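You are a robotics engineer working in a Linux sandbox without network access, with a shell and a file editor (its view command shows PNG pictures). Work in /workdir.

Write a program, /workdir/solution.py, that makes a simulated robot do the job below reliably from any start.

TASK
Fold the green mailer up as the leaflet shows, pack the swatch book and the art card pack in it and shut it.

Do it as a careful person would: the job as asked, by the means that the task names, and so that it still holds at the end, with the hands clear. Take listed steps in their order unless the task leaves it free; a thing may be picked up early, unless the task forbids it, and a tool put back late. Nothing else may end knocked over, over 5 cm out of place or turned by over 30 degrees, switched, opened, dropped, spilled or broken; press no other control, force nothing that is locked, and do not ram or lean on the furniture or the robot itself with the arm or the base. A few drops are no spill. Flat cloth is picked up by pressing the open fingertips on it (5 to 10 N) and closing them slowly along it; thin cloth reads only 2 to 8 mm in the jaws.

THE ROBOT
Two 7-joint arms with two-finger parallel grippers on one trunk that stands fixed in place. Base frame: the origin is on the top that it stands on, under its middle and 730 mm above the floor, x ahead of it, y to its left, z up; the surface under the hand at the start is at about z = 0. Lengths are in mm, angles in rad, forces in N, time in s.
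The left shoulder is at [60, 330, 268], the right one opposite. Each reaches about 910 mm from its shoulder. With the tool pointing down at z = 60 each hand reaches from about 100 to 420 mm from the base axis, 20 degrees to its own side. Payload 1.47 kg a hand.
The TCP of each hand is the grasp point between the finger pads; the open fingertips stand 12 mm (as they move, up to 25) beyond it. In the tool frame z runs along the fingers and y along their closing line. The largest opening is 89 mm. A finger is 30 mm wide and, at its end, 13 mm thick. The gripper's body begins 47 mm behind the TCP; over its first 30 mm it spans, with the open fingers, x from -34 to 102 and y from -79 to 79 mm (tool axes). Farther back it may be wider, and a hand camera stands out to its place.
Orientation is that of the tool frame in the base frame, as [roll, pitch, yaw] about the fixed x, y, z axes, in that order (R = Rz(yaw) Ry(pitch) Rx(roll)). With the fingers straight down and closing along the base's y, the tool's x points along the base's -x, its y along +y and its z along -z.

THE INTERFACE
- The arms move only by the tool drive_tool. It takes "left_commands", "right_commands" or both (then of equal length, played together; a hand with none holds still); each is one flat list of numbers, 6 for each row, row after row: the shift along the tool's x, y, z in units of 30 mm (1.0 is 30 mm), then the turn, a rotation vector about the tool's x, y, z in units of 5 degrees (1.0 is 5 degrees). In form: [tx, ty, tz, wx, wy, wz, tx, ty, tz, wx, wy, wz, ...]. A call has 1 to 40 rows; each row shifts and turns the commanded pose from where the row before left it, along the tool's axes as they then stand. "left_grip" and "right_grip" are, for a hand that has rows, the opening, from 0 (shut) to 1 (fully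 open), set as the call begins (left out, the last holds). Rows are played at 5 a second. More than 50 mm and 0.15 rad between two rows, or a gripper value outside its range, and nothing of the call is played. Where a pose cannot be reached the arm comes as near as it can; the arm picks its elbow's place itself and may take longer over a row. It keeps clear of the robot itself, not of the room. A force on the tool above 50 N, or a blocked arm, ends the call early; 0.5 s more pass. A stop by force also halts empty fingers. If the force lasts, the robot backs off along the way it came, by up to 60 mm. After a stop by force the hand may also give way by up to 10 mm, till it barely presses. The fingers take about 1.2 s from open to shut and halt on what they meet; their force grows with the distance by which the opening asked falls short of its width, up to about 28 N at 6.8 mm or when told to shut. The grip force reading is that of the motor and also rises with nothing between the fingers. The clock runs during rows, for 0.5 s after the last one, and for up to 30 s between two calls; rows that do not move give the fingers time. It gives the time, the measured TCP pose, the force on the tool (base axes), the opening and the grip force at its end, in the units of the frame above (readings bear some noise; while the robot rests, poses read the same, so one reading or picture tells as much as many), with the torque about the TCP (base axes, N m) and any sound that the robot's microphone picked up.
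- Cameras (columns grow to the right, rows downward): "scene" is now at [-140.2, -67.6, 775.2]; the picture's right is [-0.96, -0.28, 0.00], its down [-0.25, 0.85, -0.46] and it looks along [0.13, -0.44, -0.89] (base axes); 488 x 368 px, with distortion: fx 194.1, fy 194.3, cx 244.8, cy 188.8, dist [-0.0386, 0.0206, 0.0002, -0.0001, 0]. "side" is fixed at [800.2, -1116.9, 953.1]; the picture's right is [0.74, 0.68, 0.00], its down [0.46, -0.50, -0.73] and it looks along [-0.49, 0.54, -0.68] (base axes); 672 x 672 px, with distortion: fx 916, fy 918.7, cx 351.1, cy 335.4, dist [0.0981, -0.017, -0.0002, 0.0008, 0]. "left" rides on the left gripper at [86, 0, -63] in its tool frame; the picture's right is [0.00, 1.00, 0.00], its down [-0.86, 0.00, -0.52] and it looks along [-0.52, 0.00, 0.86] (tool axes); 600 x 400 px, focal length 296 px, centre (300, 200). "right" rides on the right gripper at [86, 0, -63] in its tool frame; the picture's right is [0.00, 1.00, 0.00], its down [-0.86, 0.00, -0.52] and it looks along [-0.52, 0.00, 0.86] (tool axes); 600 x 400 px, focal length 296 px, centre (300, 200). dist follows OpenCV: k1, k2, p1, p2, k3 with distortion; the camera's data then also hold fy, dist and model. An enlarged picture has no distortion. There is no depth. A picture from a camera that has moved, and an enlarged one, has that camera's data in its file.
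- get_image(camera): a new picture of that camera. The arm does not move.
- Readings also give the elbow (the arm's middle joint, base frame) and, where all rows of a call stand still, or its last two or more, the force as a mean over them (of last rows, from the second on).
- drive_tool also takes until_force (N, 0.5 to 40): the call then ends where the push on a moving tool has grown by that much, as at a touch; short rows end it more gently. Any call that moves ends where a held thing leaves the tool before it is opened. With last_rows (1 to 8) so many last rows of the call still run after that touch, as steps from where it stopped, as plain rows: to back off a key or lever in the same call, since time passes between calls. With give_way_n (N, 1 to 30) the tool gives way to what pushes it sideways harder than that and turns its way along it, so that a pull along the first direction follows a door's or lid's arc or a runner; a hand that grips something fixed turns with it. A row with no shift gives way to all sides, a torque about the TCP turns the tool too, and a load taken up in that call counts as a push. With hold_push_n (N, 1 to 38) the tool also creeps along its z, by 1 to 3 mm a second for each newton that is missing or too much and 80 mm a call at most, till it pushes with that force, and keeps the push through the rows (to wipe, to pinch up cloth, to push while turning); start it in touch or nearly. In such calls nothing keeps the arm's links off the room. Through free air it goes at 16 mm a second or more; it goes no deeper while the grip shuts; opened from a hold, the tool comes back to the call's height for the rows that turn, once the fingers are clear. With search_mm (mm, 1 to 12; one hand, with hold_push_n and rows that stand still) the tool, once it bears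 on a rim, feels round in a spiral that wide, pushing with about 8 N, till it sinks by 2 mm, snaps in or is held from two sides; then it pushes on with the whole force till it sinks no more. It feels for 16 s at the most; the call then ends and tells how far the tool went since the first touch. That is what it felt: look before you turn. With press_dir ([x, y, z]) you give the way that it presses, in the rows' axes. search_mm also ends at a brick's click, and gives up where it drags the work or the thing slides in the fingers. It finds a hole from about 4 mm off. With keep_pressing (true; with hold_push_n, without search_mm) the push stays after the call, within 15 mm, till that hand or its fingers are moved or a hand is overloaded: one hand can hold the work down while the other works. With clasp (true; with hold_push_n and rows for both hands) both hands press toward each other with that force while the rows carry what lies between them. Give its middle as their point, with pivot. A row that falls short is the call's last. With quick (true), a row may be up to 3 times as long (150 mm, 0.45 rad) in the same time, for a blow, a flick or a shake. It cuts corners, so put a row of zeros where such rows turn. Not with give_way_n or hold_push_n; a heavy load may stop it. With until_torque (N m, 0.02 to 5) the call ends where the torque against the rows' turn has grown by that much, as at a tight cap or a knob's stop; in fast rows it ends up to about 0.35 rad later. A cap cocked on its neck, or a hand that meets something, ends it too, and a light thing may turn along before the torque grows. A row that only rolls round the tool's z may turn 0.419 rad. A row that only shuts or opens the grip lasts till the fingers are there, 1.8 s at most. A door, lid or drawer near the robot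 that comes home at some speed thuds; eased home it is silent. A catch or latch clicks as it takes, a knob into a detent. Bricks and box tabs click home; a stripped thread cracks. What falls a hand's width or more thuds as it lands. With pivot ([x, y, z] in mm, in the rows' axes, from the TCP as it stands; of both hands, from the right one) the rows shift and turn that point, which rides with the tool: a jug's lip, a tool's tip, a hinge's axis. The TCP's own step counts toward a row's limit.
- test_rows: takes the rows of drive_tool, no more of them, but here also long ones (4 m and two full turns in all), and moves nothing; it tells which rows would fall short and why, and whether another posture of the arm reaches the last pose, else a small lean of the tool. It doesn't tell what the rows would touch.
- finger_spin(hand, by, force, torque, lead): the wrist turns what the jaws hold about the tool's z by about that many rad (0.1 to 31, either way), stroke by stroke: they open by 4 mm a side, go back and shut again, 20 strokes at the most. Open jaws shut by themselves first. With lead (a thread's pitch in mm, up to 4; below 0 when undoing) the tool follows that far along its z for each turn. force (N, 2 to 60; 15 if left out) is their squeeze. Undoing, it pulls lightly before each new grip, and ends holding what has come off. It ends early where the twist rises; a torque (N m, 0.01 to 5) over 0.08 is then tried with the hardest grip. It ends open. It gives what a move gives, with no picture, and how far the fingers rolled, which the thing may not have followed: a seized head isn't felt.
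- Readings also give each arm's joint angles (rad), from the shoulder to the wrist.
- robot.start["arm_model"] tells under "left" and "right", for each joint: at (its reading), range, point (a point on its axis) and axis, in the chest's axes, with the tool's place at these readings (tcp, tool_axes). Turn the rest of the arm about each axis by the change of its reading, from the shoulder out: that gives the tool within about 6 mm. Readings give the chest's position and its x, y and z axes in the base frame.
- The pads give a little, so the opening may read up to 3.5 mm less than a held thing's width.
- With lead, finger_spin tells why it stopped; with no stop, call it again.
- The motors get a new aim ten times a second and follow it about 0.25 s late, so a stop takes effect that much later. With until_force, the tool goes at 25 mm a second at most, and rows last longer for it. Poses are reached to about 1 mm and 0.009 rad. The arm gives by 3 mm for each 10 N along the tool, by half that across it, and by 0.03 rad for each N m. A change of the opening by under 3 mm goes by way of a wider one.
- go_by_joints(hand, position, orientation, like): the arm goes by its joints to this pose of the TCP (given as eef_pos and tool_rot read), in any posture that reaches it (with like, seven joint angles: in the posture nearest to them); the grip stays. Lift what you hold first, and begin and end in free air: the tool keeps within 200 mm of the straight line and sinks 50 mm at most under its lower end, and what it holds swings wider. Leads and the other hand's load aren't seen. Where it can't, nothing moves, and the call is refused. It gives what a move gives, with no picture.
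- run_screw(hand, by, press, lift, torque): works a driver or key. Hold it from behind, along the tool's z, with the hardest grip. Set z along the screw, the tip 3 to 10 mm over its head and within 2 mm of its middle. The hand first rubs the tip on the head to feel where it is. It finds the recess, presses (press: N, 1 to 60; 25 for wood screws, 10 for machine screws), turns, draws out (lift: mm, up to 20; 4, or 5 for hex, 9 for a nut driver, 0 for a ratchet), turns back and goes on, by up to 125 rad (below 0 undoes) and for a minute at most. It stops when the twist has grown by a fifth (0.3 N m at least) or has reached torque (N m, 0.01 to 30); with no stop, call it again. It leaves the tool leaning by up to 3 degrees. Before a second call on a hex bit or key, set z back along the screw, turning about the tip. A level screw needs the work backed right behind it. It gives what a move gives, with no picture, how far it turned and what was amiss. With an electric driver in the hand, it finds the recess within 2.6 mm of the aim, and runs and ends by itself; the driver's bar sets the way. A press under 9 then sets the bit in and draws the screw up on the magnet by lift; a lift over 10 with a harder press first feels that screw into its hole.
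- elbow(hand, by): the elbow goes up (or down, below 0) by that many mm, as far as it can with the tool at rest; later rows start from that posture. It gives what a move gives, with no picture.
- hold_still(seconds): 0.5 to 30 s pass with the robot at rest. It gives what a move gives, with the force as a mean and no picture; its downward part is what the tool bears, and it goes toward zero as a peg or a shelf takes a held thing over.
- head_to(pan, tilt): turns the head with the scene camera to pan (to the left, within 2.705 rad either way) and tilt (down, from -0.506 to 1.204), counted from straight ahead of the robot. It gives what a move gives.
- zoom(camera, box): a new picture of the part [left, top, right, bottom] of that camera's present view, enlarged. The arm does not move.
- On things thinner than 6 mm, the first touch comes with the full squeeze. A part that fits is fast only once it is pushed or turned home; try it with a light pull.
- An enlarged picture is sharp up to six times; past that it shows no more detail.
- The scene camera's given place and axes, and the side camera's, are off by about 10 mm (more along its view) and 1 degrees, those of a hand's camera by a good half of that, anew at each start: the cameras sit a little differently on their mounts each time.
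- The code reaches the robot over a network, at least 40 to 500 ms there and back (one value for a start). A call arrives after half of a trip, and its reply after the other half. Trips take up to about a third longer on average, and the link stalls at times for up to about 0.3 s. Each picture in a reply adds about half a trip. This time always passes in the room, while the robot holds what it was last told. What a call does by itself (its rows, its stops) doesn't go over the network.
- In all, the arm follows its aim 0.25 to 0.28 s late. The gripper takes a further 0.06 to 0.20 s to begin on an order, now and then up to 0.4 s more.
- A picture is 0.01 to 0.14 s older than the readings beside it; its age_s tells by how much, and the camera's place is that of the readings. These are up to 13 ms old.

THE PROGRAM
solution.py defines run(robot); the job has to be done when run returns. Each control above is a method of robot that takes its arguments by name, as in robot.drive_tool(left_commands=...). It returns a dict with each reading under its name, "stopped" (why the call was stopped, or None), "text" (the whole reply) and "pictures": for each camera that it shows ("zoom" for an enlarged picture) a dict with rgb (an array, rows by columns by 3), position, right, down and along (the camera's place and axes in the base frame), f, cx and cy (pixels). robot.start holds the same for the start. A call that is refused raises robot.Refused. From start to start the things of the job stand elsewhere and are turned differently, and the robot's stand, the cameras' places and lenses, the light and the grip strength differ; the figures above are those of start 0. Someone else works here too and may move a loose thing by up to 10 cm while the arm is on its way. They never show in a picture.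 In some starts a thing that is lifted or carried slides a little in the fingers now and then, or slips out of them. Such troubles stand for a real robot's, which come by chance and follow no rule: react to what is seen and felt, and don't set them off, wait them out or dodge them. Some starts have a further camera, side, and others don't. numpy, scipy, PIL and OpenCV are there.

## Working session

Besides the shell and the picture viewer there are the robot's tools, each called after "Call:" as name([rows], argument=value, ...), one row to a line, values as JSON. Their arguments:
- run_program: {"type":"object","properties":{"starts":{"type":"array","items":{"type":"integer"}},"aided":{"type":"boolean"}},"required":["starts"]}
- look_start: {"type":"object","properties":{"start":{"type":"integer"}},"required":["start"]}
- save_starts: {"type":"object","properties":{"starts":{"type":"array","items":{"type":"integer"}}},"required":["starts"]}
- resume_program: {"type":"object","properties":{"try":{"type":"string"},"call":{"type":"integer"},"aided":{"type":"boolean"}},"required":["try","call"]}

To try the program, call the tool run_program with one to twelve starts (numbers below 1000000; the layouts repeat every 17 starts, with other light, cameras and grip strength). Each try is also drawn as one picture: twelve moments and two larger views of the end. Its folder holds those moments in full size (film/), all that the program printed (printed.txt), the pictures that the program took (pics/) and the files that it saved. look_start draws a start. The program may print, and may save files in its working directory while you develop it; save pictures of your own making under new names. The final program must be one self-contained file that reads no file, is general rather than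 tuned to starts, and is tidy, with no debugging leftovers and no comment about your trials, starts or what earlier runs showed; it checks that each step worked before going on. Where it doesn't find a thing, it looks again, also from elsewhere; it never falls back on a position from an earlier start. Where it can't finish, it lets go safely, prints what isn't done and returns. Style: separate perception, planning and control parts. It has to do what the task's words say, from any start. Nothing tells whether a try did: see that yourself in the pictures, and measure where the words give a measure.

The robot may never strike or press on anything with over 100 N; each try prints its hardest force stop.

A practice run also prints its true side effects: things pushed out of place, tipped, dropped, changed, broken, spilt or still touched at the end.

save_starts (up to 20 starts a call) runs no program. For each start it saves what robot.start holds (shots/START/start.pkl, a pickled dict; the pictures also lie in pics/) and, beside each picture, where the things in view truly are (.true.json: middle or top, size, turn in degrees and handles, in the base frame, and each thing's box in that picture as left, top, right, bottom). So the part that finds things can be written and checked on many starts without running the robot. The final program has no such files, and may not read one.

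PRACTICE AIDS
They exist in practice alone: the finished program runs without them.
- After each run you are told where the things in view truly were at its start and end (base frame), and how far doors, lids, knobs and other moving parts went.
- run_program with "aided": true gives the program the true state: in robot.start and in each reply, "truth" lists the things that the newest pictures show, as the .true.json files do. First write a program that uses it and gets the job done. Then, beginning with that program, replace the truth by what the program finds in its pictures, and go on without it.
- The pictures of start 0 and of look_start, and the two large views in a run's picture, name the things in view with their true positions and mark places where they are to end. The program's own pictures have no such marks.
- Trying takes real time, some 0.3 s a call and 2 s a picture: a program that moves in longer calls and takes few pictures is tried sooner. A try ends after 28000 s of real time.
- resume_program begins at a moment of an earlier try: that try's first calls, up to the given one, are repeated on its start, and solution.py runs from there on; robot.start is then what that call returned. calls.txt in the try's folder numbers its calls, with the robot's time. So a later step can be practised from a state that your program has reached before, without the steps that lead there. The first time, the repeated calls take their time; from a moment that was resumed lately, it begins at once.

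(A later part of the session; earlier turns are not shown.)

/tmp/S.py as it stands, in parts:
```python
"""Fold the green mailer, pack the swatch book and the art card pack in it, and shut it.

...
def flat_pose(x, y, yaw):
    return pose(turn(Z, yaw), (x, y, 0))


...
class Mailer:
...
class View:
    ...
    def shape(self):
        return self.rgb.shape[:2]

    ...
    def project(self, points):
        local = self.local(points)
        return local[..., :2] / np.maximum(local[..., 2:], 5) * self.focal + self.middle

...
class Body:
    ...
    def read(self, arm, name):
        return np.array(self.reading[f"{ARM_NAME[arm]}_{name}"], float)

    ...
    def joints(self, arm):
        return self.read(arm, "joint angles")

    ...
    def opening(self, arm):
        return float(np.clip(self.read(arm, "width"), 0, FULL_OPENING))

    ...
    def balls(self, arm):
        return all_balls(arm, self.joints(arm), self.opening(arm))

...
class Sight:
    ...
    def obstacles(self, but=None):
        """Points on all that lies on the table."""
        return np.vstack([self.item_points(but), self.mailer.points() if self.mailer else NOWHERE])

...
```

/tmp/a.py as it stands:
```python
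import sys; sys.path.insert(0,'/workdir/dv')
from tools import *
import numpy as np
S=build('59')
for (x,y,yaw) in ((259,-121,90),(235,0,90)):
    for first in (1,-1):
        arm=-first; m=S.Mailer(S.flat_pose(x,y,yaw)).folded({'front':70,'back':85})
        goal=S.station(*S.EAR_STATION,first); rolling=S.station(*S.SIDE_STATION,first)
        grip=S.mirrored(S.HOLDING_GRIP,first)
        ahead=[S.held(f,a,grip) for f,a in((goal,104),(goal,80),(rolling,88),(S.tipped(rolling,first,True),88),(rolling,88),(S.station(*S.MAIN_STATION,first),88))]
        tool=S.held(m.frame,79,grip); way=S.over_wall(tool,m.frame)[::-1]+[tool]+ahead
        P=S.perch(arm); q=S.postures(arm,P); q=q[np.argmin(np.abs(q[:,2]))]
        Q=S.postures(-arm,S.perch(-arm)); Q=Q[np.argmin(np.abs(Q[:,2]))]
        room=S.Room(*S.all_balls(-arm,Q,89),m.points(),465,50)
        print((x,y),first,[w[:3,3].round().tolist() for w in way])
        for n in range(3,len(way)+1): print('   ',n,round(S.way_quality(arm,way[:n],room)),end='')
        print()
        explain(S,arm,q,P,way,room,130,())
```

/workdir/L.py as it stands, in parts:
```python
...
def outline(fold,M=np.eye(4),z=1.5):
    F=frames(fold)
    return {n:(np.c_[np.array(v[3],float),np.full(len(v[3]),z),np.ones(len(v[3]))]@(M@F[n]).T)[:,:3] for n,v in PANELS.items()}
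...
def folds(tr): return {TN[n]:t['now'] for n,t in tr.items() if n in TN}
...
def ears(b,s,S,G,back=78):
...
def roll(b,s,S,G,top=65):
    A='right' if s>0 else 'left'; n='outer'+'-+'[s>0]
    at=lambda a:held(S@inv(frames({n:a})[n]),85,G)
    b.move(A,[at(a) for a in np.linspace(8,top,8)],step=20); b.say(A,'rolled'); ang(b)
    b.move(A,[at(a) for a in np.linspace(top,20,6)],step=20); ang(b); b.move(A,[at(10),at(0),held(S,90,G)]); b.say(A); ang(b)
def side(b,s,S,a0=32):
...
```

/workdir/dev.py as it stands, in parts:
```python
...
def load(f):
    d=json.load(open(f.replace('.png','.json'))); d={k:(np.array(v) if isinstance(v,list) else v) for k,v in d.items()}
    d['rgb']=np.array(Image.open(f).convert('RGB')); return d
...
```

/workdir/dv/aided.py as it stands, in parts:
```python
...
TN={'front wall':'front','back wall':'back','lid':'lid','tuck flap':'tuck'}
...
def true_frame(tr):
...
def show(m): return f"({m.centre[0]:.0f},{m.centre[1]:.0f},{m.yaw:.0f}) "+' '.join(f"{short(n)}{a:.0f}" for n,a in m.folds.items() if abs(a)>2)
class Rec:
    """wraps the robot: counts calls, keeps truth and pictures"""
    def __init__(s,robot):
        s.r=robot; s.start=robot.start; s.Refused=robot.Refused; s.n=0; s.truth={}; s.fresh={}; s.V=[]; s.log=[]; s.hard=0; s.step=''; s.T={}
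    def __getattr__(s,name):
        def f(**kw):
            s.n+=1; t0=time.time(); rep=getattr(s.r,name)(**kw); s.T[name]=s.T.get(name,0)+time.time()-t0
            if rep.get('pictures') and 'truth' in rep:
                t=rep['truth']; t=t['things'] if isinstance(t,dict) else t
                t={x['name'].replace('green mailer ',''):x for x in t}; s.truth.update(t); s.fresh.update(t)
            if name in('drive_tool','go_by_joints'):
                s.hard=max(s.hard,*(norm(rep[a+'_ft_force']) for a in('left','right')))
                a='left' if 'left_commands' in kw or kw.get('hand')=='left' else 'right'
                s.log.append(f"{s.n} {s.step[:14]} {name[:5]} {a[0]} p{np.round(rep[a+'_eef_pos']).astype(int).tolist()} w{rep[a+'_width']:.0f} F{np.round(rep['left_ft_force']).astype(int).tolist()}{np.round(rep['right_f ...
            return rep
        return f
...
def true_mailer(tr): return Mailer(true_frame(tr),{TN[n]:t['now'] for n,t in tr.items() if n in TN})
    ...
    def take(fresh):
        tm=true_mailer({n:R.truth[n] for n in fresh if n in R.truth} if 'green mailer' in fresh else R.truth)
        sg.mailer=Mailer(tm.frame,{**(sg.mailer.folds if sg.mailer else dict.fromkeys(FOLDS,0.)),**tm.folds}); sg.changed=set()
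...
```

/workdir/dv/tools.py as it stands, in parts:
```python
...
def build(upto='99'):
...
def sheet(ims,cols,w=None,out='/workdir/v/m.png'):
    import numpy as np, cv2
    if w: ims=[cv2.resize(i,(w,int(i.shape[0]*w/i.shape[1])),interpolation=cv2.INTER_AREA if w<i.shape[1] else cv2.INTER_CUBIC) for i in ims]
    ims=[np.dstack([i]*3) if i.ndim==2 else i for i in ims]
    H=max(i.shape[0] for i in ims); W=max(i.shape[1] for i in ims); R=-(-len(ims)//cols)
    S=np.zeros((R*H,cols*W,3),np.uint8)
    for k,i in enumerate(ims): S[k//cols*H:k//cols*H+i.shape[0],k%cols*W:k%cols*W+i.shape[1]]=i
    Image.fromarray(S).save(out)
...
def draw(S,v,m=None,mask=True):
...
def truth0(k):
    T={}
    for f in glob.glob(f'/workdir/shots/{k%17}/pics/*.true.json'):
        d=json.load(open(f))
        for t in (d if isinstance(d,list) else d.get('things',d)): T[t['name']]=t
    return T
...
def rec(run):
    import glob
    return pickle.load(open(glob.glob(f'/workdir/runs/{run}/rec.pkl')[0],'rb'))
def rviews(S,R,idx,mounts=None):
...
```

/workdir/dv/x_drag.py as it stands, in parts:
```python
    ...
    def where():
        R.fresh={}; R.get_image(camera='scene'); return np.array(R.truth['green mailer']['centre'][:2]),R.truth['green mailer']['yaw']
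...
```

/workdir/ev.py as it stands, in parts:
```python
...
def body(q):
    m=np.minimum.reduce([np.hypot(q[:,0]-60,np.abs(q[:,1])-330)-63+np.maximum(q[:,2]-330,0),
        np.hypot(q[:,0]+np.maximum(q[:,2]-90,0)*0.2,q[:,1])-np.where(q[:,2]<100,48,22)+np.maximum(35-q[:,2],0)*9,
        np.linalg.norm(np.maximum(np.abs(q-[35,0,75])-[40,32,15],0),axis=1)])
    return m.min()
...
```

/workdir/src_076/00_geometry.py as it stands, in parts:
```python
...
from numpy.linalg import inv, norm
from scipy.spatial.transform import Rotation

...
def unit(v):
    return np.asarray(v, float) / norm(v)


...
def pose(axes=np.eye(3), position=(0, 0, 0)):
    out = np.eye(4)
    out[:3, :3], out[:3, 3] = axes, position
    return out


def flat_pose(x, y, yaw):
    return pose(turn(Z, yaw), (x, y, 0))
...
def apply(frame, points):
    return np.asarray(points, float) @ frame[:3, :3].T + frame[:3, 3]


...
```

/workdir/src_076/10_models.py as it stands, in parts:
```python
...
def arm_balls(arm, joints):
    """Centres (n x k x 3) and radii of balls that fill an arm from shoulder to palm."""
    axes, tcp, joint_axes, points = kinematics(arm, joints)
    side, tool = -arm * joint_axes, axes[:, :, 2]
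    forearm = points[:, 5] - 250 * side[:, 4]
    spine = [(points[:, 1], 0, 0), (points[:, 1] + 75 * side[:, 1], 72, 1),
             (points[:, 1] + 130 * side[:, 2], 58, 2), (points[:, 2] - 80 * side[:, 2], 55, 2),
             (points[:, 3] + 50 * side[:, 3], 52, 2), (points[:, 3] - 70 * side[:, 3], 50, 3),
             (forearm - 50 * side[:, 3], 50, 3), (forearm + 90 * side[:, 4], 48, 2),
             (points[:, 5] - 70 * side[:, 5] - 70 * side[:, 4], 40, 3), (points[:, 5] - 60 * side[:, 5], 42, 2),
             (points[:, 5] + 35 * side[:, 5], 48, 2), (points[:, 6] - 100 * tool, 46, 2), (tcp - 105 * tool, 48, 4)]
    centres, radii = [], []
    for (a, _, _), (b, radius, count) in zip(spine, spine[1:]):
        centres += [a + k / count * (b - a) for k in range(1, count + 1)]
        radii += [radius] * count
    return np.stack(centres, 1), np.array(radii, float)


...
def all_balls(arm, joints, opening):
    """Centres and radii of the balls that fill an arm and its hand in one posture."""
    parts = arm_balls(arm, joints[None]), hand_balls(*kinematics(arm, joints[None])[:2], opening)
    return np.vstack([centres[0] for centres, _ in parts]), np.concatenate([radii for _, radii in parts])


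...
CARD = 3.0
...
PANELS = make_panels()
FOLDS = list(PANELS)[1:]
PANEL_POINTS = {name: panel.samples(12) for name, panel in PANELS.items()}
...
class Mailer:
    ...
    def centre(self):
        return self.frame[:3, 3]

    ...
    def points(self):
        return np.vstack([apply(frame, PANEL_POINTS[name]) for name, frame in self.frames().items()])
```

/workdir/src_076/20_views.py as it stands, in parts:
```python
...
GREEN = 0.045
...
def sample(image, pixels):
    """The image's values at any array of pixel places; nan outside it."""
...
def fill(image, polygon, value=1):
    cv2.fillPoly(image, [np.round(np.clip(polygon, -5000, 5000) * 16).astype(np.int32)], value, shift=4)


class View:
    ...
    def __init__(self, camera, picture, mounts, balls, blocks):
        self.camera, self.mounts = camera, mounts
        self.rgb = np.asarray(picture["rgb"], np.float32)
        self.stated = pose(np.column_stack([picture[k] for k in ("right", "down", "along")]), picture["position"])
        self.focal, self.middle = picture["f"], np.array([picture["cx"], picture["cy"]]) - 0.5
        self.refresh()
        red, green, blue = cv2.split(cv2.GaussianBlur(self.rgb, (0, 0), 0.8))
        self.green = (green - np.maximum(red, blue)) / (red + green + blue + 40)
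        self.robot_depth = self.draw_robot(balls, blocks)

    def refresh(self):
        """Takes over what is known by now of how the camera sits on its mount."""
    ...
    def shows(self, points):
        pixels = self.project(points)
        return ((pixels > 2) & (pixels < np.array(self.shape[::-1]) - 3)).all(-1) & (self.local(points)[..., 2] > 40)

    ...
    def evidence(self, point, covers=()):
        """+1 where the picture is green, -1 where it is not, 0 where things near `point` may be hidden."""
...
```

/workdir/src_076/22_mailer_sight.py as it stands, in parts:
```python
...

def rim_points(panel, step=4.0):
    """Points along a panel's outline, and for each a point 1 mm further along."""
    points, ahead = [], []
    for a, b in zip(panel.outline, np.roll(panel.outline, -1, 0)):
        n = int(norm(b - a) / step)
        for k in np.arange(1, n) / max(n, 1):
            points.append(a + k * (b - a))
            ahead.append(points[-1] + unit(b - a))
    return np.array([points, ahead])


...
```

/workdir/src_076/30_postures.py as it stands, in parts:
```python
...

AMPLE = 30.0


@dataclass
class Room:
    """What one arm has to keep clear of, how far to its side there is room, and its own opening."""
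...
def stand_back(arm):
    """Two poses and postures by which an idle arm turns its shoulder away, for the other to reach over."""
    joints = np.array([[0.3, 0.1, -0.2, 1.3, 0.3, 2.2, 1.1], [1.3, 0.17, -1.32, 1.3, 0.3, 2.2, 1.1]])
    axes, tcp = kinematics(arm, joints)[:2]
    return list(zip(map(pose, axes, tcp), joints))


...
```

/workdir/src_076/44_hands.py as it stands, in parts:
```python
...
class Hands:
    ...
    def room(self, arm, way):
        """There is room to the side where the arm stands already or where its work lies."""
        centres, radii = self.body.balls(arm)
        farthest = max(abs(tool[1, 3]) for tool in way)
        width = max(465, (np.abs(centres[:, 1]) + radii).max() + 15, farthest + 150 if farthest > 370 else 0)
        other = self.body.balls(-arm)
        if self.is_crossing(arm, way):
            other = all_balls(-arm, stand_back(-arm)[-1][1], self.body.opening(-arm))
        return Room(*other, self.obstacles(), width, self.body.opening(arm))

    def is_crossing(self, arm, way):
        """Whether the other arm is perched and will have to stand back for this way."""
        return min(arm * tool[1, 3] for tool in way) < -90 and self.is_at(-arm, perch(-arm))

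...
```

```bash
cd /workdir && export OMP_NUM_THREADS=1 OPENBLAS_NUM_THREADS=1 && python3 - <<'E'
import re
def sub(f,a,b):
    s=open(f).read(); assert s.count(a)==1,(f,a,s.count(a)); open(f,'w').write(s.replace(a,b))
sub('src/10_models.py',"(points[:, 1] + 75 * side[:, 1], 72, 1)","(points[:, 1] + 75 * side[:, 1], 54, 1)")
sub('src/44_hands.py',"""        other = self.body.balls(-arm)
        if self.is_crossing(arm, way):
            other = all_balls(-arm, stand_back(-arm)[-1][1], self.body.opening(-arm))
        return Room(*other, self.obstacles(), width, self.body.opening(arm))""",
"""        joints = stand_back(-arm)[-1][1] if self.is_crossing(arm, way) else self.body.joints(-arm)
        other_centres, other_radii = all_balls(-arm, joints, self.body.opening(-arm))
        other_radii[0] += SHOULDER_BERTH
        return Room(other_centres, other_radii, self.obstacles(), width, self.body.opening(arm))""")
sub('src/30_postures.py',"AMPLE = 30.0\n","AMPLE = 30.0\nSHOULDER_BERTH = 18.0\n")
E
cat dv/sub.py; python3 /tmp/a.py | grep -v "^  own\|from"; time STOP=zz LIM=0 python3 dv/dry.py 7 15
```

```text
def sub(f,*pairs):
    f='/workdir/'+f; s=open(f).read()
    for a,b in pairs:
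        assert s.count(a)==1,(s.count(a),a)
        s=s.replace(a,b)
    open(f,'w').write(s)
(259, -121) 1 [[368.0, -182.0, 132.0], [331.0, -178.0, 96.0], [322.0, -172.0, 49.0], [227.0, -41.0, 48.0], [243.0, -54.0, 49.0], [255.0, -92.0, 50.0], [253.0, -98.0, 59.0], [255.0, -92.0, 50.0], [291.0, -51.0, 50.0]]
    3 24    4 15    5 15    6 15    7 15    8 15    9 15
(259, -121) -1 [[368.0, -60.0, 132.0], [331.0, -64.0, 96.0], [322.0, -70.0, 49.0], [227.0, 41.0, 48.0], [243.0, 54.0, 49.0], [255.0, 92.0, 50.0], [253.0, 98.0, 59.0], [255.0, 92.0, 50.0], [291.0, 51.0, 50.0]]
    3 24    4 15    5 15    6 15    7 15    8 15    9 15
(235, 0) 1 [[344.0, -61.0, 132.0], [307.0, -57.0, 96.0], [298.0, -51.0, 49.0], [227.0, -41.0, 48.0], [243.0, -54.0, 49.0], [255.0, -92.0, 50.0], [253.0, -98.0, 59.0], [255.0, -92.0, 50.0], [291.0, -51.0, 50.0]]
    3 43    4 15    5 15    6 15    7 12    8 12    9 12
(235, 0) -1 [[344.0, 61.0, 132.0], [307.0, 57.0, 96.0], [298.0, 51.0, 49.0], [227.0, 41.0, 48.0], [243.0, 54.0, 49.0], [255.0, 92.0, 50.0], [253.0, 98.0, 59.0], [255.0, 92.0, 50.0], [291.0, 51.0, 50.0]]
    3 43    4 15    5 15    6 15    7 12    8 12    9 12
 7 put the things aside     wide=-1r[322,-118,303] 
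 7 crease the back wall     leaf=-1r[338,-177,48] mast=-8l[187,-18,69] 
 7 stand the long walls up  plan=-12 leaf=-16l[387,-98,51] arm=-6l[7,-112,192]mast[ 0.5 -0.1 1.2 2.2 0.1 1. -1.5] 
 7 fold the left ears in    plan=-17 leaf=-13l[362,60,45] 
 7 fold the right ears in   leaf=-10r[360,-63,47] 
 7 pack the swatch book     wide=-137r[286,-490,61] 
 7 side 1 calls 311
15 bring the blank before t wide=-140l[279,492,97] 
15 crease the back wall     leaf=-1l[338,177,48] mast=-8r[187,18,69] 
15 stand the long walls up  plan=-12 leaf=-16r[387,98,51] arm=-6r[7,112,192]mast[ 0.5 -0.1 1.2 2.2 0.1 1. -1.5] 
15 fold the right ears in   plan=-17 leaf=-13r[362,-60,45] 
15 fold the left ears in    leaf=-10l[360,63,47] 
15 pack the swatch book     wide=-303l[82,679,60] 
15 side -1 calls 367
real	2m45.281s
user	3m28.641s
sys	0m19.312s
```

```bash
cd /workdir && export OMP_NUM_THREADS=1 OPENBLAS_NUM_THREADS=1
cat >> dv/tools.py <<'E'
def devns(S):
    src=open('/workdir/dv/aided.py').read(); exec(src[:src.index('class Rec:')],S.__dict__)
    S.true_item=lambda t:S.flat_pose(*t['centre'][:2],t['yaw'])
    S.true_mailer=lambda tr:S.Mailer(S.true_frame(tr),{**dict.fromkeys(S.FOLDS,0.),**{S.TN[n]:t['now'] for n,t in tr.items() if n in S.TN}})
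    return S
E
cat > /tmp/a.py <<'E'
import sys; sys.path.insert(0,'/workdir/dv')
from tools import *
import numpy as np
S=devns(build('59'))
R=rec('076_start6'); ims=[]
for i in (8,12,14,17):
    e=R['events'][i]; m=S.true_mailer(e['truth'])
    for v in rviews(S,R,e['views'])[:3]:
        ims.append(draw(S,v,m)); print(i,v.camera,v.shape,round(v.focal))
    if len(e['views'])==2: ims.append(ims[-1]*0)
sheet(ims,3,640)
E
python3 /tmp/a.py
```

```text
8 scene (372, 488) 574
8 left (400, 600) 442
8 right (400, 600) 443
12 scene (372, 488) 554
12 left (400, 600) 296
12 right (400, 600) 410
14 scene (372, 488) 543
14 right (400, 600) 351
17 scene (372, 488) 620
17 right (400, 600) 474
```

View /workdir/v/m.png

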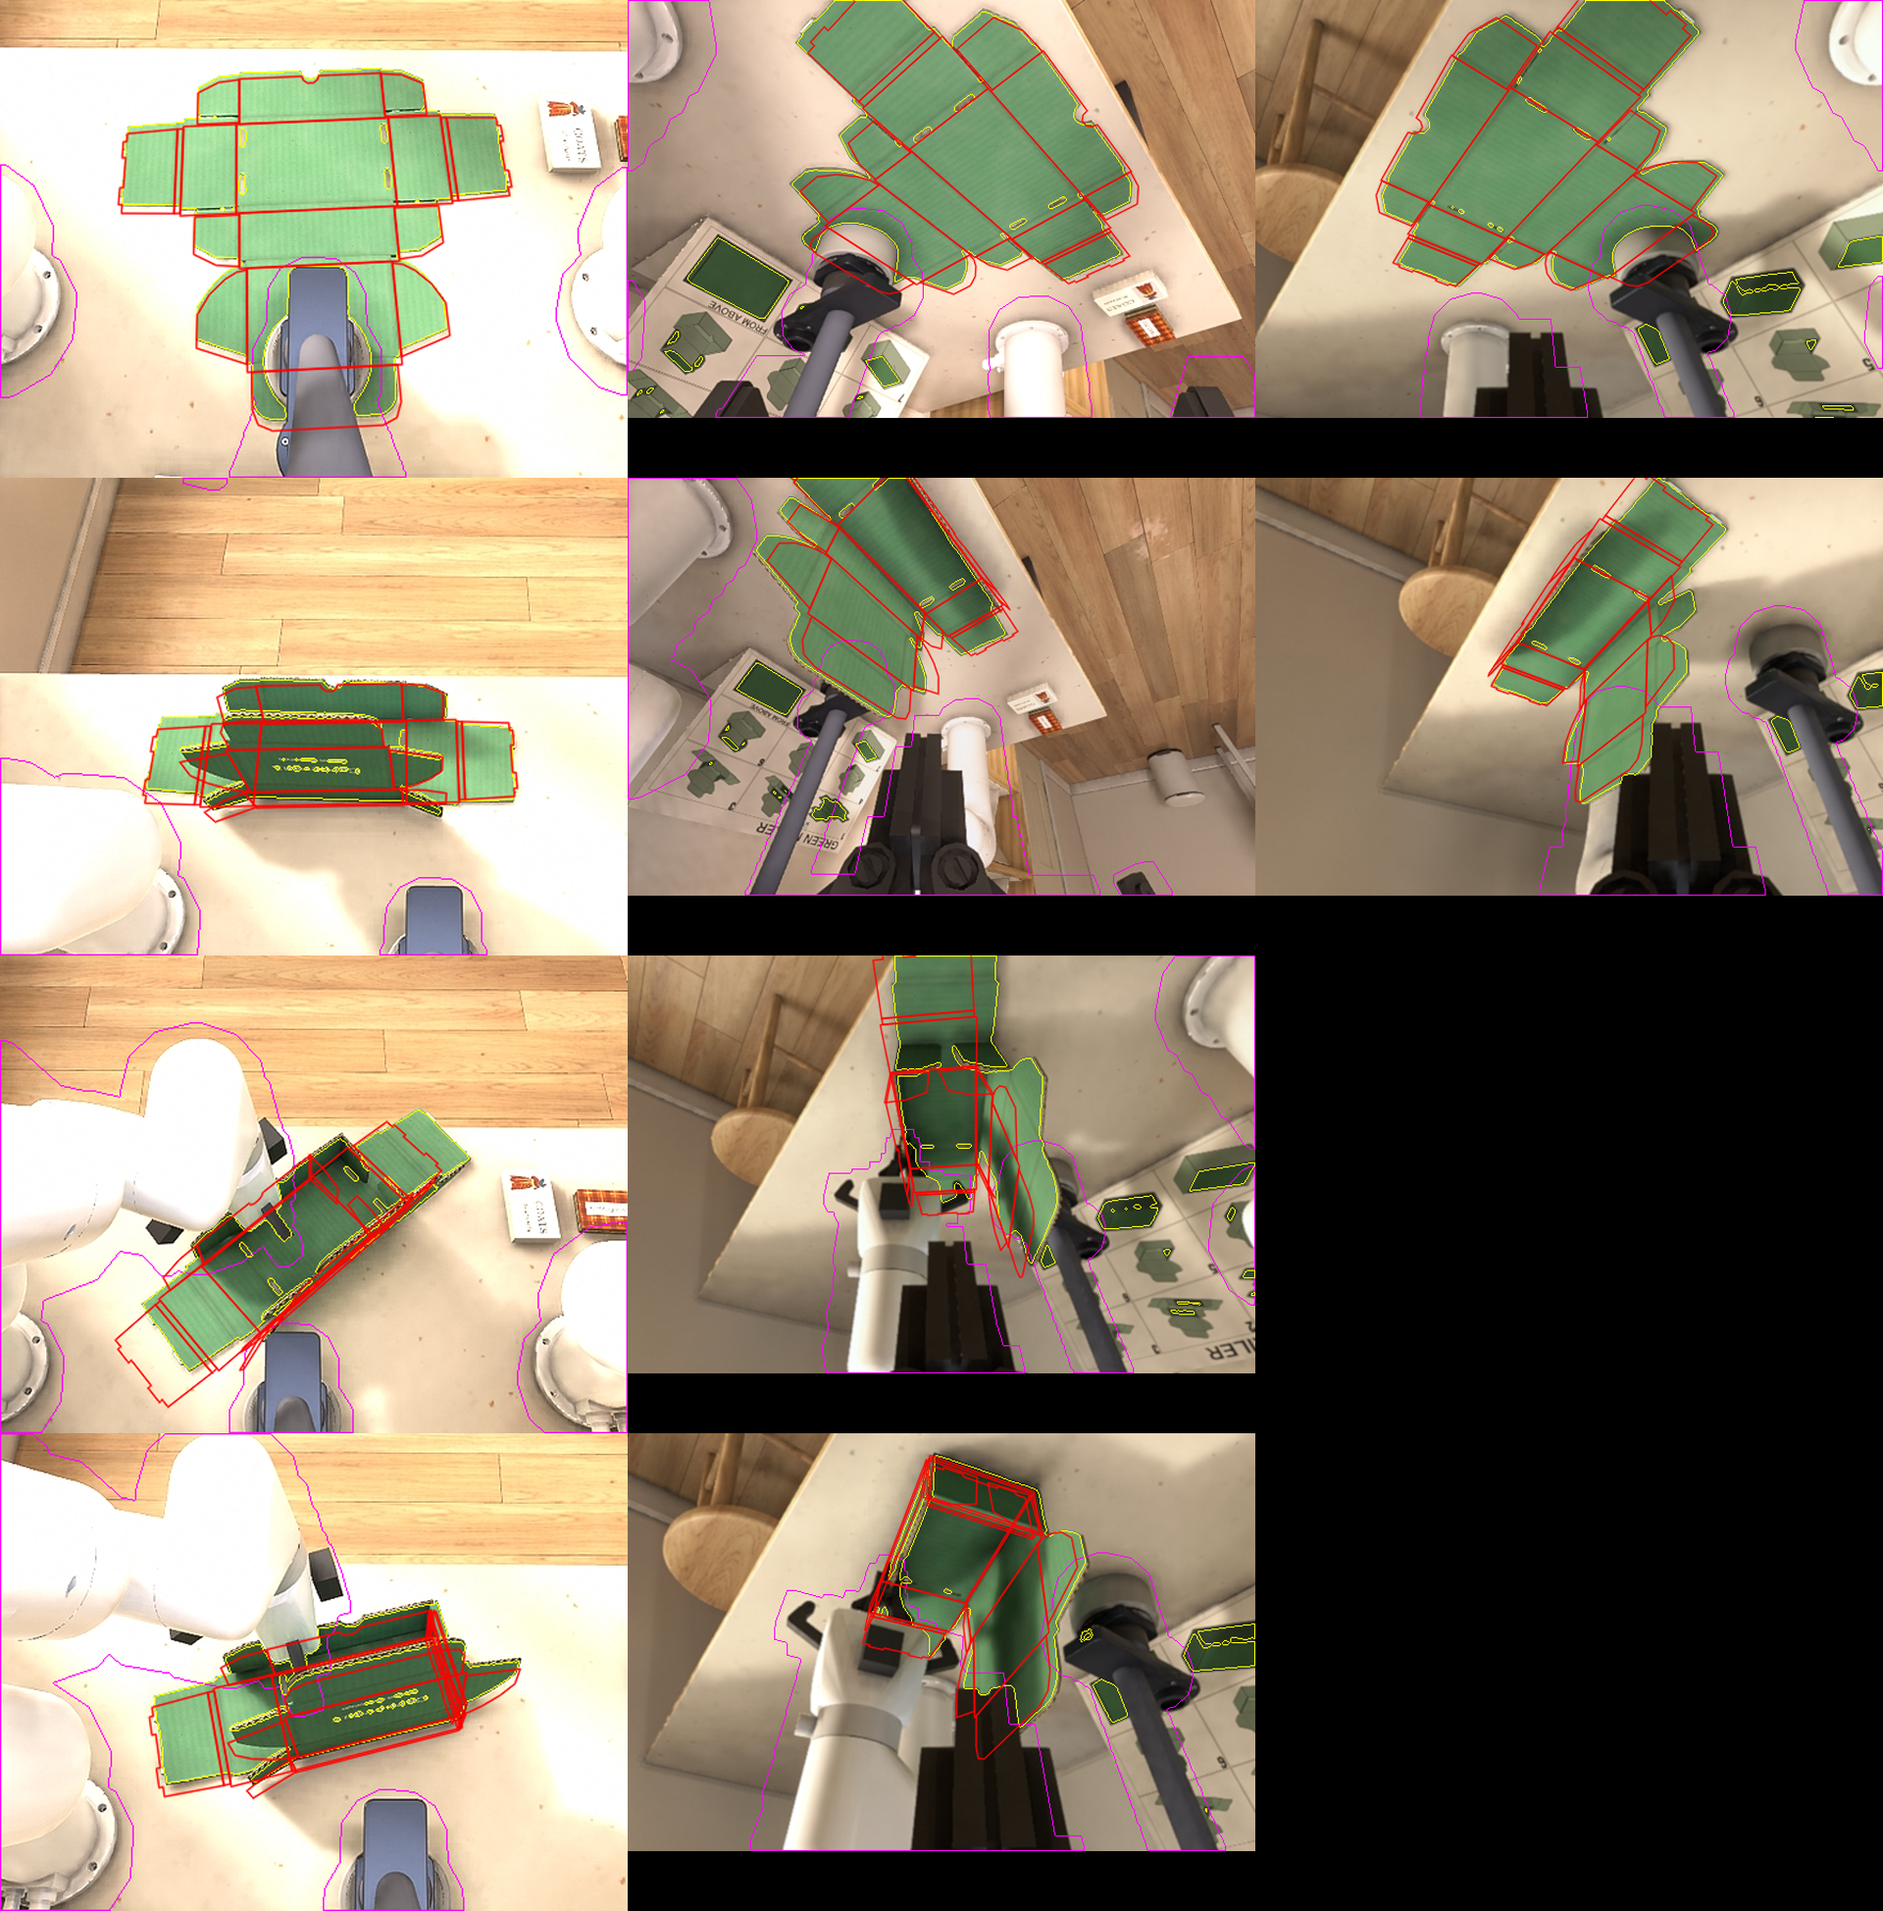

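```bash
cd /workdir && export OMP_NUM_THREADS=1 OPENBLAS_NUM_THREADS=1 && cat > /tmp/a.py <<'E'
import sys; sys.path.insert(0,'/workdir/dv')
from tools import *
import numpy as np, cv2
S=devns(build('59'))
R=rec('076_start5'); ims=[]
ev=[e for e in R['events'] if e['kind']=='observe' and 'front ear left' in e['changed'] or 'front ear right' in e['changed']][:1]
ev+=[e for e in R['events'] if e['kind']=='observe' and e['step'].startswith('shut')][:1]
for e in ev:
    for v in rviews(S,R,e['views'])[:2]:
        c=v.project(S.Mailer(*e['guess']).centre+50*S.Z).astype(int); x0=np.clip(c[0]-150,0,v.shape[1]-300); y0=np.clip(c[1]-130,0,v.shape[0]-240)
        cr=lambda a:a[y0:y0+240,x0:x0+300]
        ims+=[cr(v.rgb).astype(np.uint8),np.clip(cr(v.green)*1200+60,0,255).astype(np.uint8)]
sheet(ims,4,380)
for k in range(17):
    T=truth0(k); print(k,[np.round(T[n]['size'],1).tolist() for n in ('green mailer',*S.ITEMS) if n in T],end=' ') if k%4==0 else 0
print()
for f in sorted(glob.glob('/workdir/runs/07[3-6]*/rec.pkl')):
    R=pickle.load(open(f,'rb')); E=R['events']; T=E[0]['truth']; out=[]
    for n in ('green mailer',*S.ITEMS):
        for e in E[1:]:
            if n in e['fresh'] and np.linalg.norm(np.subtract(e['truth'][n]['centre'],T[n]['centre']))>4: out.append((n[:5],e['kind'],e['step'][:9],e['call'],np.subtract(e['truth'][n]['centre'],T[n]['centre']).round().astype(int).tolist()[:2])); break
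    print(f.split('/')[-2],out)
E
python3 /tmp/a.py
```

```text
0 [[176.0, 108.0, 3.0], [92.0, 52.0, 18.0], [92.0, 54.0, 17.0]] 4 [[176.0, 108.0, 3.0], [92.0, 52.0, 18.0], [92.0, 54.0, 17.0]] 8 [[176.0, 108.0, 3.0], [92.0, 52.0, 18.0], [92.0, 54.0, 17.0]] 12 [[176.0, 108.0, 3.0], [92.0, 52.0, 18.0], [92.0, 54.0, 17.0]] 16 [[176.0, 108.0, 3.0], [92.0, 52.0, 18.0], [92.0, 54.0, 17.0]] 
073_start0 []
073_start15 []
073_start5 [('green', 'observe', 'bring the', 63, [35, -28]), ('swatc', 'held', 'put the t', 24, [-53, 22]), ('art c', 'held', 'put the t', 42, [-33, 596])]
073_start6 [('green', 'observe', 'bring the', 47, [-28, 3]), ('art c', 'held', 'put the t', 26, [-7, -556])]
074_start0 []
074_start15 [('green', 'observe', 'bring the', 44, [-28, -135]), ('art c', 'held', 'put the t', 25, [166, -390])]
074_start3 [('green', 'observe', 'bring the', 42, [-18, 140]), ('art c', 'held', 'put the t', 25, [162, 339])]
074_start4 [('green', 'observe', 'bring the', 41, [137, 93]), ('art c', 'held', 'put the t', 23, [110, 248])]
074_start5 [('green', 'observe', 'bring the', 58, [37, -55]), ('swatc', 'held', 'put the t', 22, [-54, 23]), ('art c', 'held', 'put the t', 38, [-33, 596])]
074_start6 [('green', 'observe', 'bring the', 40, [-31, 4]), ('art c', 'held', 'put the t', 23, [-7, -556])]
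075_start0 []
075_start4 [('green', 'observe', 'bring the', 44, [59, 29]), ('art c', 'held', 'put the t', 23, [111, 248])]
075_start5 [('green', 'observe', 'bring the', 57, [35, -51]), ('swatc', 'held', 'put the t', 38, [-53, -631]), ('art c', 'held', 'put the t', 22, [-31, -59])]
075_start6 [('green', 'observe', 'bring the', 41, [-43, 14]), ('art c', 'held', 'put the t', 23, [-8, -555])]
076_start0 [('art c', 'fail', 'put the t', 28, [236, 57])]
076_start15 [('green', 'observe', 'bring the', 45, [1, -18]), ('art c', 'held', 'put the t', 25, [168, -390])]
076_start5 [('green', 'observe', 'bring the', 70, [4, -5]), ('swatc', 'held', 'put the t', 39, [-55, -633]), ('art c', 'held', 'put the t', 22, [-32, -60])]
076_start6 [('green', 'observe', 'bring the', 43, [-9, 3]), ('swatc', 'held', 'pack the ', 371, [-12, 426]), ('art c', 'held', 'put the t', 24, [-7, -556])]
076_start7 [('green', 'observe', 'bring the', 45, [2, 6]), ('art c', 'held', 'put the t', 25, [236, 161])]
```

View /workdir/v/m.png

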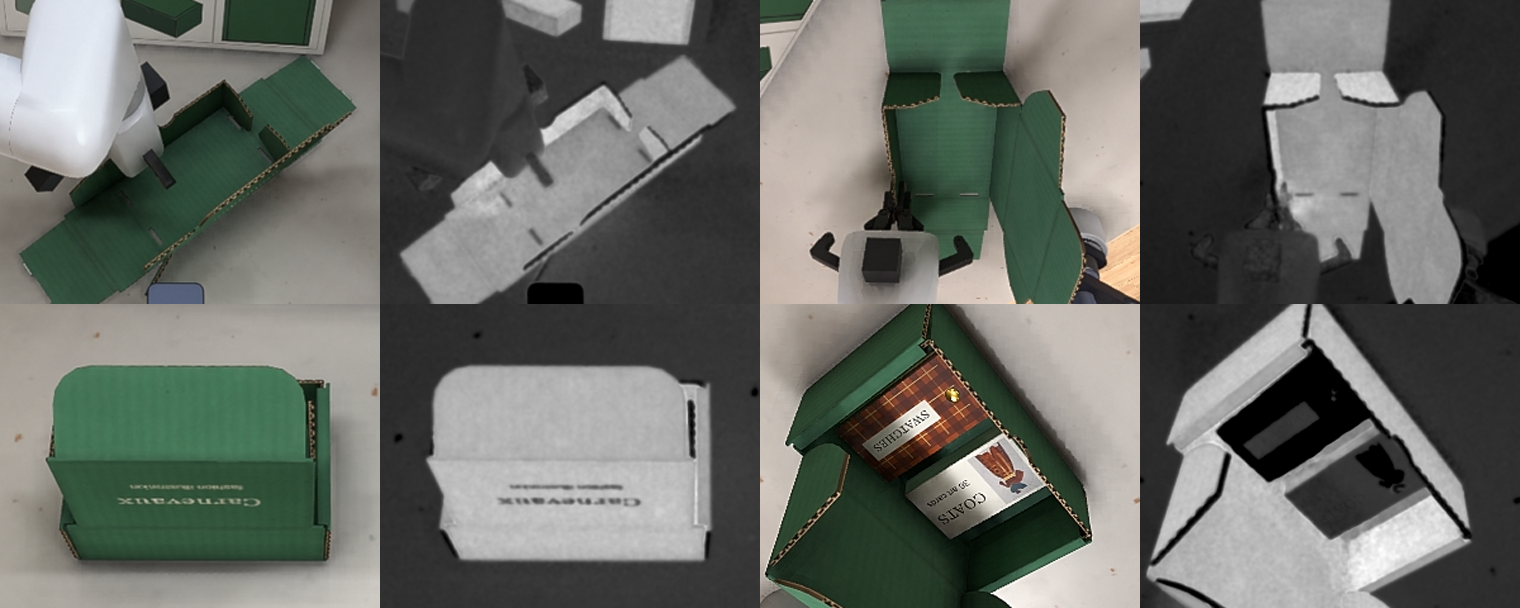

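```bash
cd /workdir && export OMP_NUM_THREADS=1 OPENBLAS_NUM_THREADS=1 && python3 - <<'E'
import sys; sys.path.insert(0,'dv')
from sub import sub
sub('src/20_views.py',
("""        self.green = (green - np.maximum(red, blue)) / (red + green + blue + 40)
""","""        self.green = (green - np.maximum(red, blue)) / (red + green + blue + 40)
        self.tint = green - red
        self.lines = cv2.morphologyEx(np.clip(self.green, -GREEN, 2 * GREEN), cv2.MORPH_BLACKHAT, np.ones((9, 9))) / GREEN
"""))
s=open('src/22_mailer_sight.py').read()
head=s[:s.index('def rim_points')]
new='''def make_rims(step=4.0):
    """Points along the panels' outlines: place, direction, panel, and whether the card is cut there."""
    rims = []
    for index, (name, panel) in enumerate(PANELS.items()):
        joined = [other.outline.astype(np.float32) for key, other in PANELS.items()
                  if key == panel.parent or other.parent == name]
        for a, b in zip(panel.outline, np.roll(panel.outline, -1, 0)):
            along = unit(b - a)
            for place in np.linspace(a, b, int(norm(b - a) / step) + 1)[1:-1]:
                beyond = tuple(place + (along[1], -along[0]))
                rims.append((place, along, index, all(cv2.pointPolygonTest(o, beyond, False) < 0 for o in joined)))
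    return [np.array(part) for part in zip(*rims)]


def lineage(name):
    """A panel's fold and the folds that carry it."""
    return [name] + lineage(PANELS[name].parent) if PANELS[name].parent else []


RIM_PLACES, RIM_DIRECTIONS, RIM_PANELS, RIM_IS_CUT = make_rims()
PANEL_BOUNDS = np.array([ConvexHull(panel.outline).equations.take(range(10), 0, mode="wrap") for panel in PANELS.values()])
CARRIES = {fold: np.array([fold in lineage(name) for name in PANELS]) for fold in FOLDS}


@dataclass
class Marks:
    """Points of the model that should show as an edge or a line, with their pixels and normals there."""
    points: np.ndarray
    pixels: np.ndarray
    normals: np.ndarray
    panels: np.ndarray

    def __getitem__(self, keep):
        return Marks(self.points[keep], self.pixels[keep], self.normals[keep], self.panels[keep])

    def across(self, image, offsets):
        return sample(image, self.pixels[:, None] + self.normals[:, None] * np.asarray(offsets, float)[..., None])


def silhouette(view, frames, shrink=1):
    canvas = np.zeros([n // shrink for n in view.shape], np.float32)
    for frame, panel in zip(frames, PANELS.values()):
        seen_face = frame[:3, 3] + frame[:3, 2] * CARD * ((view.place - frame[:3, 3]) @ frame[:3, 2] > 0)
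        fill(canvas, (view.project(panel.outline @ frame[:3, :2].T + seen_face) + 0.5) / shrink - 0.5)
    return canvas


def is_behind_card(view, frames, marks):
    rays = (marks.points - view.place) @ frames[:, :3, :3]
    eyes = np.einsum("ki,kij->kj", view.place - frames[:, :3, 3], frames[:, :3, :3])[:, None]
    shares = (CARD / 2 - eyes[..., 2:]) / (rays[..., 2:] + 1e-9)
    hits = (eyes + shares * rays)[..., :2]
    inside = (hits @ PANEL_BOUNDS[..., :2].transpose(0, 2, 1) + PANEL_BOUNDS[:, None, :, 2]).max(2) < 2
    return (inside & (shares[..., 0] < 0.99) & (np.arange(len(frames))[:, None] != marks.panels)).any(0)


def expected_marks(view, frames, cover, shrink=1, panels=None):
    """Where green should end in the picture, and where cut edges should show as lines within it."""
    chosen = slice(None) if panels is None else panels[RIM_PANELS]
    own = frames[RIM_PANELS[chosen], :3]
    inward = own[..., 2]
    along = np.einsum("nij,nj->ni", own[..., :2], RIM_DIRECTIONS[chosen])
    middle = np.einsum("nij,nj->ni", own[..., :2], RIM_PLACES[chosen]) + own[..., 3] + inward * CARD / 2
    sense = np.sign(((view.place - middle) * inward).sum(1))[:, None]
    face = middle + sense * inward * CARD / 2
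    pixels = view.project(face)
    ahead = view.project(face + along) - pixels
    normals = sense * np.column_stack([-ahead[:, 1], ahead[:, 0]]) / (norm(ahead, axis=1)[:, None] + 1e-9)
    edges = Marks(face, pixels, normals, RIM_PANELS[chosen])
    lines = replace(edges, points=middle, pixels=view.project(middle))
    shrunk = replace(edges, pixels=(pixels + 0.5) / shrink - 0.5)
    within, near, far = shrunk.across(cover, np.array([-2.5, 2.5, 6]) / shrink).T
    shown = view.shows(face) & (within > 0.9)
    is_wide = ((lines.pixels - pixels) * normals).sum(1) > 0.55
    is_free = sample(view.robot_depth, pixels) > norm(face - view.place, axis=1) + 60
    lines = lines[shown & (far > 0.9) & RIM_IS_CUT[chosen] & is_wide & is_free]
    return edges[shown & (near < 0.1) & (far < 0.1)], lines[~is_behind_card(view, frames, lines)]


def centre_of(offsets, weights):
    weights = np.maximum(np.nan_to_num(weights), 0) ** 2 + 1e-6
    return (offsets * weights).sum(1) / weights.sum(1)


def edge_misses(view, evidence, edges, reach):
    """How far along each normal green really ends, within `reach` pixels; nan where it does not show."""
    offsets = np.arange(-reach - 3.0, reach + 3.5)
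    profile = np.nan_to_num(edges.across(evidence, offsets))
    inside = (profile[:, :-5] > 0.5) & (profile[:, 1:-4] > 0.5) & (profile[:, 2:-3] > 0)
    outside = (profile[:, 3:-2] <= 0) & (profile[:, 4:-1] < -0.5) & (profile[:, 5:] < -0.5)
    places = offsets[2:-3] + 0.5
    distance = np.where(inside & outside, np.abs(places), np.inf)
    fine = places[distance.argmin(1), None] + np.arange(-2.5, 2.6, 0.5)
    exact = centre_of(fine[:, 1:] - 0.25, -np.diff(edges.across(view.tint, fine), axis=1))
    return np.where(np.isfinite(distance.min(1)), exact, np.nan)


def line_misses(view, lines, reach):
    """The same for cut edges, which show as lines that are not green."""
    offsets = np.arange(-reach - 1.0, reach + 1.5)
    profile = np.nan_to_num(lines.across(view.lines, offsets))
    is_peak = profile[:, 1:-1] >= np.maximum(np.maximum(profile[:, :-2], profile[:, 2:]), 0.6)
    distance = np.where(is_peak, np.abs(offsets[1:-1]), np.inf)
    fine = offsets[1 + distance.argmin(1), None] + np.arange(-3, 3.1, 0.5)
    return np.where(np.isfinite(distance.min(1)), centre_of(fine, lines.across(view.lines, fine)), np.nan)


def seat_effects(view, marks):
    """Pixels that each mark moves along its normal per mm that it shifts, and per unit of the camera's seat."""
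    local = view.local(marks.points)
    slope = np.column_stack([marks.normals, -(marks.normals * local[:, :2]).sum(1) / local[:, 2]])
    slope *= view.focal / local[:, 2:]
    return slope @ view.frame[:3, :3].T, np.hstack([-slope, np.radians(np.cross(slope, local))])


def turning_effect(pull, marks, axis, through):
    return np.radians((pull * np.cross(axis, marks.points - through)).sum(1))


def mailer_effects(pull, marks, frames):
    """The same per unit of the mailer's x, y and yaw and of each fold."""
    columns = [pull[:, 0], pull[:, 1], turning_effect(pull, marks, Z, frames[0, :3, 3])]
    for name, frame in zip(FOLDS, frames[1:]):
        axis, hinge = frame[:3, :3] @ PANELS[name].axis, apply(frame, PANELS[name].hinge)
        columns.append(CARRIES[name][marks.panels] * turning_effect(pull, marks, axis, hinge))
    return np.column_stack(columns)


class MailerFit:
    """Fits the mailer's state (x, y, yaw and the folds) to some views of it.

    `doubt` is how far each part of the state may be off the guess; `covers` are things that hide green."""

    def __init__(self, views, guess, doubt, covers=()):
        self.views, self.doubt = views, np.asarray(doubt, float)
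        self.guess = np.array([*guess.centre[:2], guess.yaw, *(guess.folds[name] for name in FOLDS)])
        self.state, self.spread, self.support = self.guess.copy(), self.doubt, 0.0
        self.evidence = [view.evidence(guess.centre, covers) for view in views]
        self.coarse = [cv2.resize(seen[:len(seen) // 2 * 2, :seen.shape[1] // 2 * 2], None, None, 0.5, 0.5, cv2.INTER_AREA)
                       for seen in self.evidence]
        self.soft_lines = [cv2.GaussianBlur(np.minimum(view.lines, 1.5), (0, 0), 1.5) for view in views]

    @property
    def mailer(self):
        return self.shaped(self.state)

    @staticmethod
    def shaped(state):
        return Mailer(flat_pose(*state[:3]), dict(zip(FOLDS, state[3:])))

    def score(self, state, panels=None):
        """Square centimetres of green that a state explains, with a bonus for the cut edges of some panels."""
        frames, total = self.shaped(state).frames(), 0.0
        for view, seen, soft_lines in zip(self.views, self.coarse, self.soft_lines):
            cover = silhouette(view, frames, 2)
            total += (cover * seen).sum() * (0.2 * norm(view.place - frames[0, :3, 3]) / view.focal) ** 2
            if panels is not None:
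                lines = expected_marks(view, frames, cover, 2, panels)[1]
                total += 0.8 * np.nansum(sample(soft_lines, lines.pixels) - 0.3)
        return total - np.log1p(((state - self.guess) / self.doubt) ** 2).sum()

    def slide(self, longest):
        """Moves the whole mailer in ever shorter steps to where it covers most green."""
        best, step = self.score(self.state), longest
        moves = np.eye(len(self.state))[:3] * [[1], [1], [0.4]]
        while step > 2.5:
            tried = [self.state + step * move for move in (*moves, *-moves)]
            scores = [self.score(state) for state in tried]
            if max(scores) > best:
                best, self.state = max(scores), tried[np.argmax(scores)]
            else:
                step /= 2

    def scan(self, fold):
        """Tries a fold at all its likely angles."""
        k = 3 + FOLDS.index(fold)
        angles = self.state[k] + np.arange(-120, 121, 4)
        angles = angles[(np.abs(angles - self.guess[k]) < 4 * self.doubt[k]) & (angles > -45) & (angles < 135)]
        tried = [self.state] + [np.where(np.arange(len(self.state)) == k, angle, self.state) for angle in angles]
        self.state = max(tried, key=lambda state: self.score(state, CARRIES[fold]))

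    def equations(self, reach):
        """For each view the weighted misses, and the effects on them of the state and of the camera's seat."""
        frames, found, due = self.mailer.frames(), 0, 1
        for view, seen in zip(self.views, self.evidence):
            edges, lines = expected_marks(view, frames, silhouette(view, frames))
            due += (np.abs(edges.across(seen, (-4, 4))) > 0.5).all(1).sum()
            misses = edge_misses(view, seen, edges, reach)
            found += (np.abs(misses) < 2).sum()
            self.support = found / due
            for marks, miss in ((edges, misses), (lines, line_misses(view, lines, min(reach, 6)))):
                marks, miss = marks[np.isfinite(miss)], miss[np.isfinite(miss)]
                weights = 0.5 / np.hypot(1, 3 * miss / reach)[:, None]
                pull, seat = seat_effects(view, marks)
                yield view, weights[:, 0] * miss, weights * mailer_effects(pull, marks, frames), weights * seat

    def refine(self, reaches=(12, 8, 6, 4, 3, 3), seats=None):
        """Pulls the state onto the edges and lines. With `seats`, the cameras' seats are corrected too."""
        own = len(self.state)
        for reach in reaches:
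            normal, pull = np.diag(self.doubt ** -2), (self.guess - self.state) / self.doubt ** 2
            if seats:
                normal, pull = block_diag(normal, seats.knowledge), np.concatenate([pull, seats.pull()])
            for view, misses, effects, seat in self.equations(reach):
                if seats:
                    effects = np.hstack([effects, seats.widened(view.seat, seat)])
                normal += effects.T @ effects
                pull += effects.T @ misses
            covariance = inv(normal)
            change = covariance @ pull
            self.state, self.spread = self.state + change[:own], np.sqrt(np.diag(covariance)[:own])
            if seats:
                seats.correct(change[own:], inv(covariance[own:, own:]))


'''
open('src/22_mailer_sight.py','w').write(head+new)
sub('src/00_geometry.py',("from scipy.spatial.transform","from scipy.linalg import block_diag\nfrom scipy.spatial import ConvexHull\nfrom scipy.spatial.transform"))
sub('src/10_models.py',("""        return out

    def points(self):
        return np.vstack([apply(frame, PANEL_POINTS[name]) for name, frame in self.frames().items()])""",
"""        return np.array(list(out.values()))

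    def points(self):
        return np.vstack([apply(frame, PANEL_POINTS[name]) for name, frame in zip(PANELS, self.frames())])"""))
E
grep -n "frames()" src/*.py dv/*.py | grep -v 22_
```

```text
src/10_models.py:214:        return np.vstack([apply(frame, PANEL_POINTS[name]) for name, frame in zip(PANELS, self.frames())])
dv/tools.py:37:        for n,F in m.frames().items():
```

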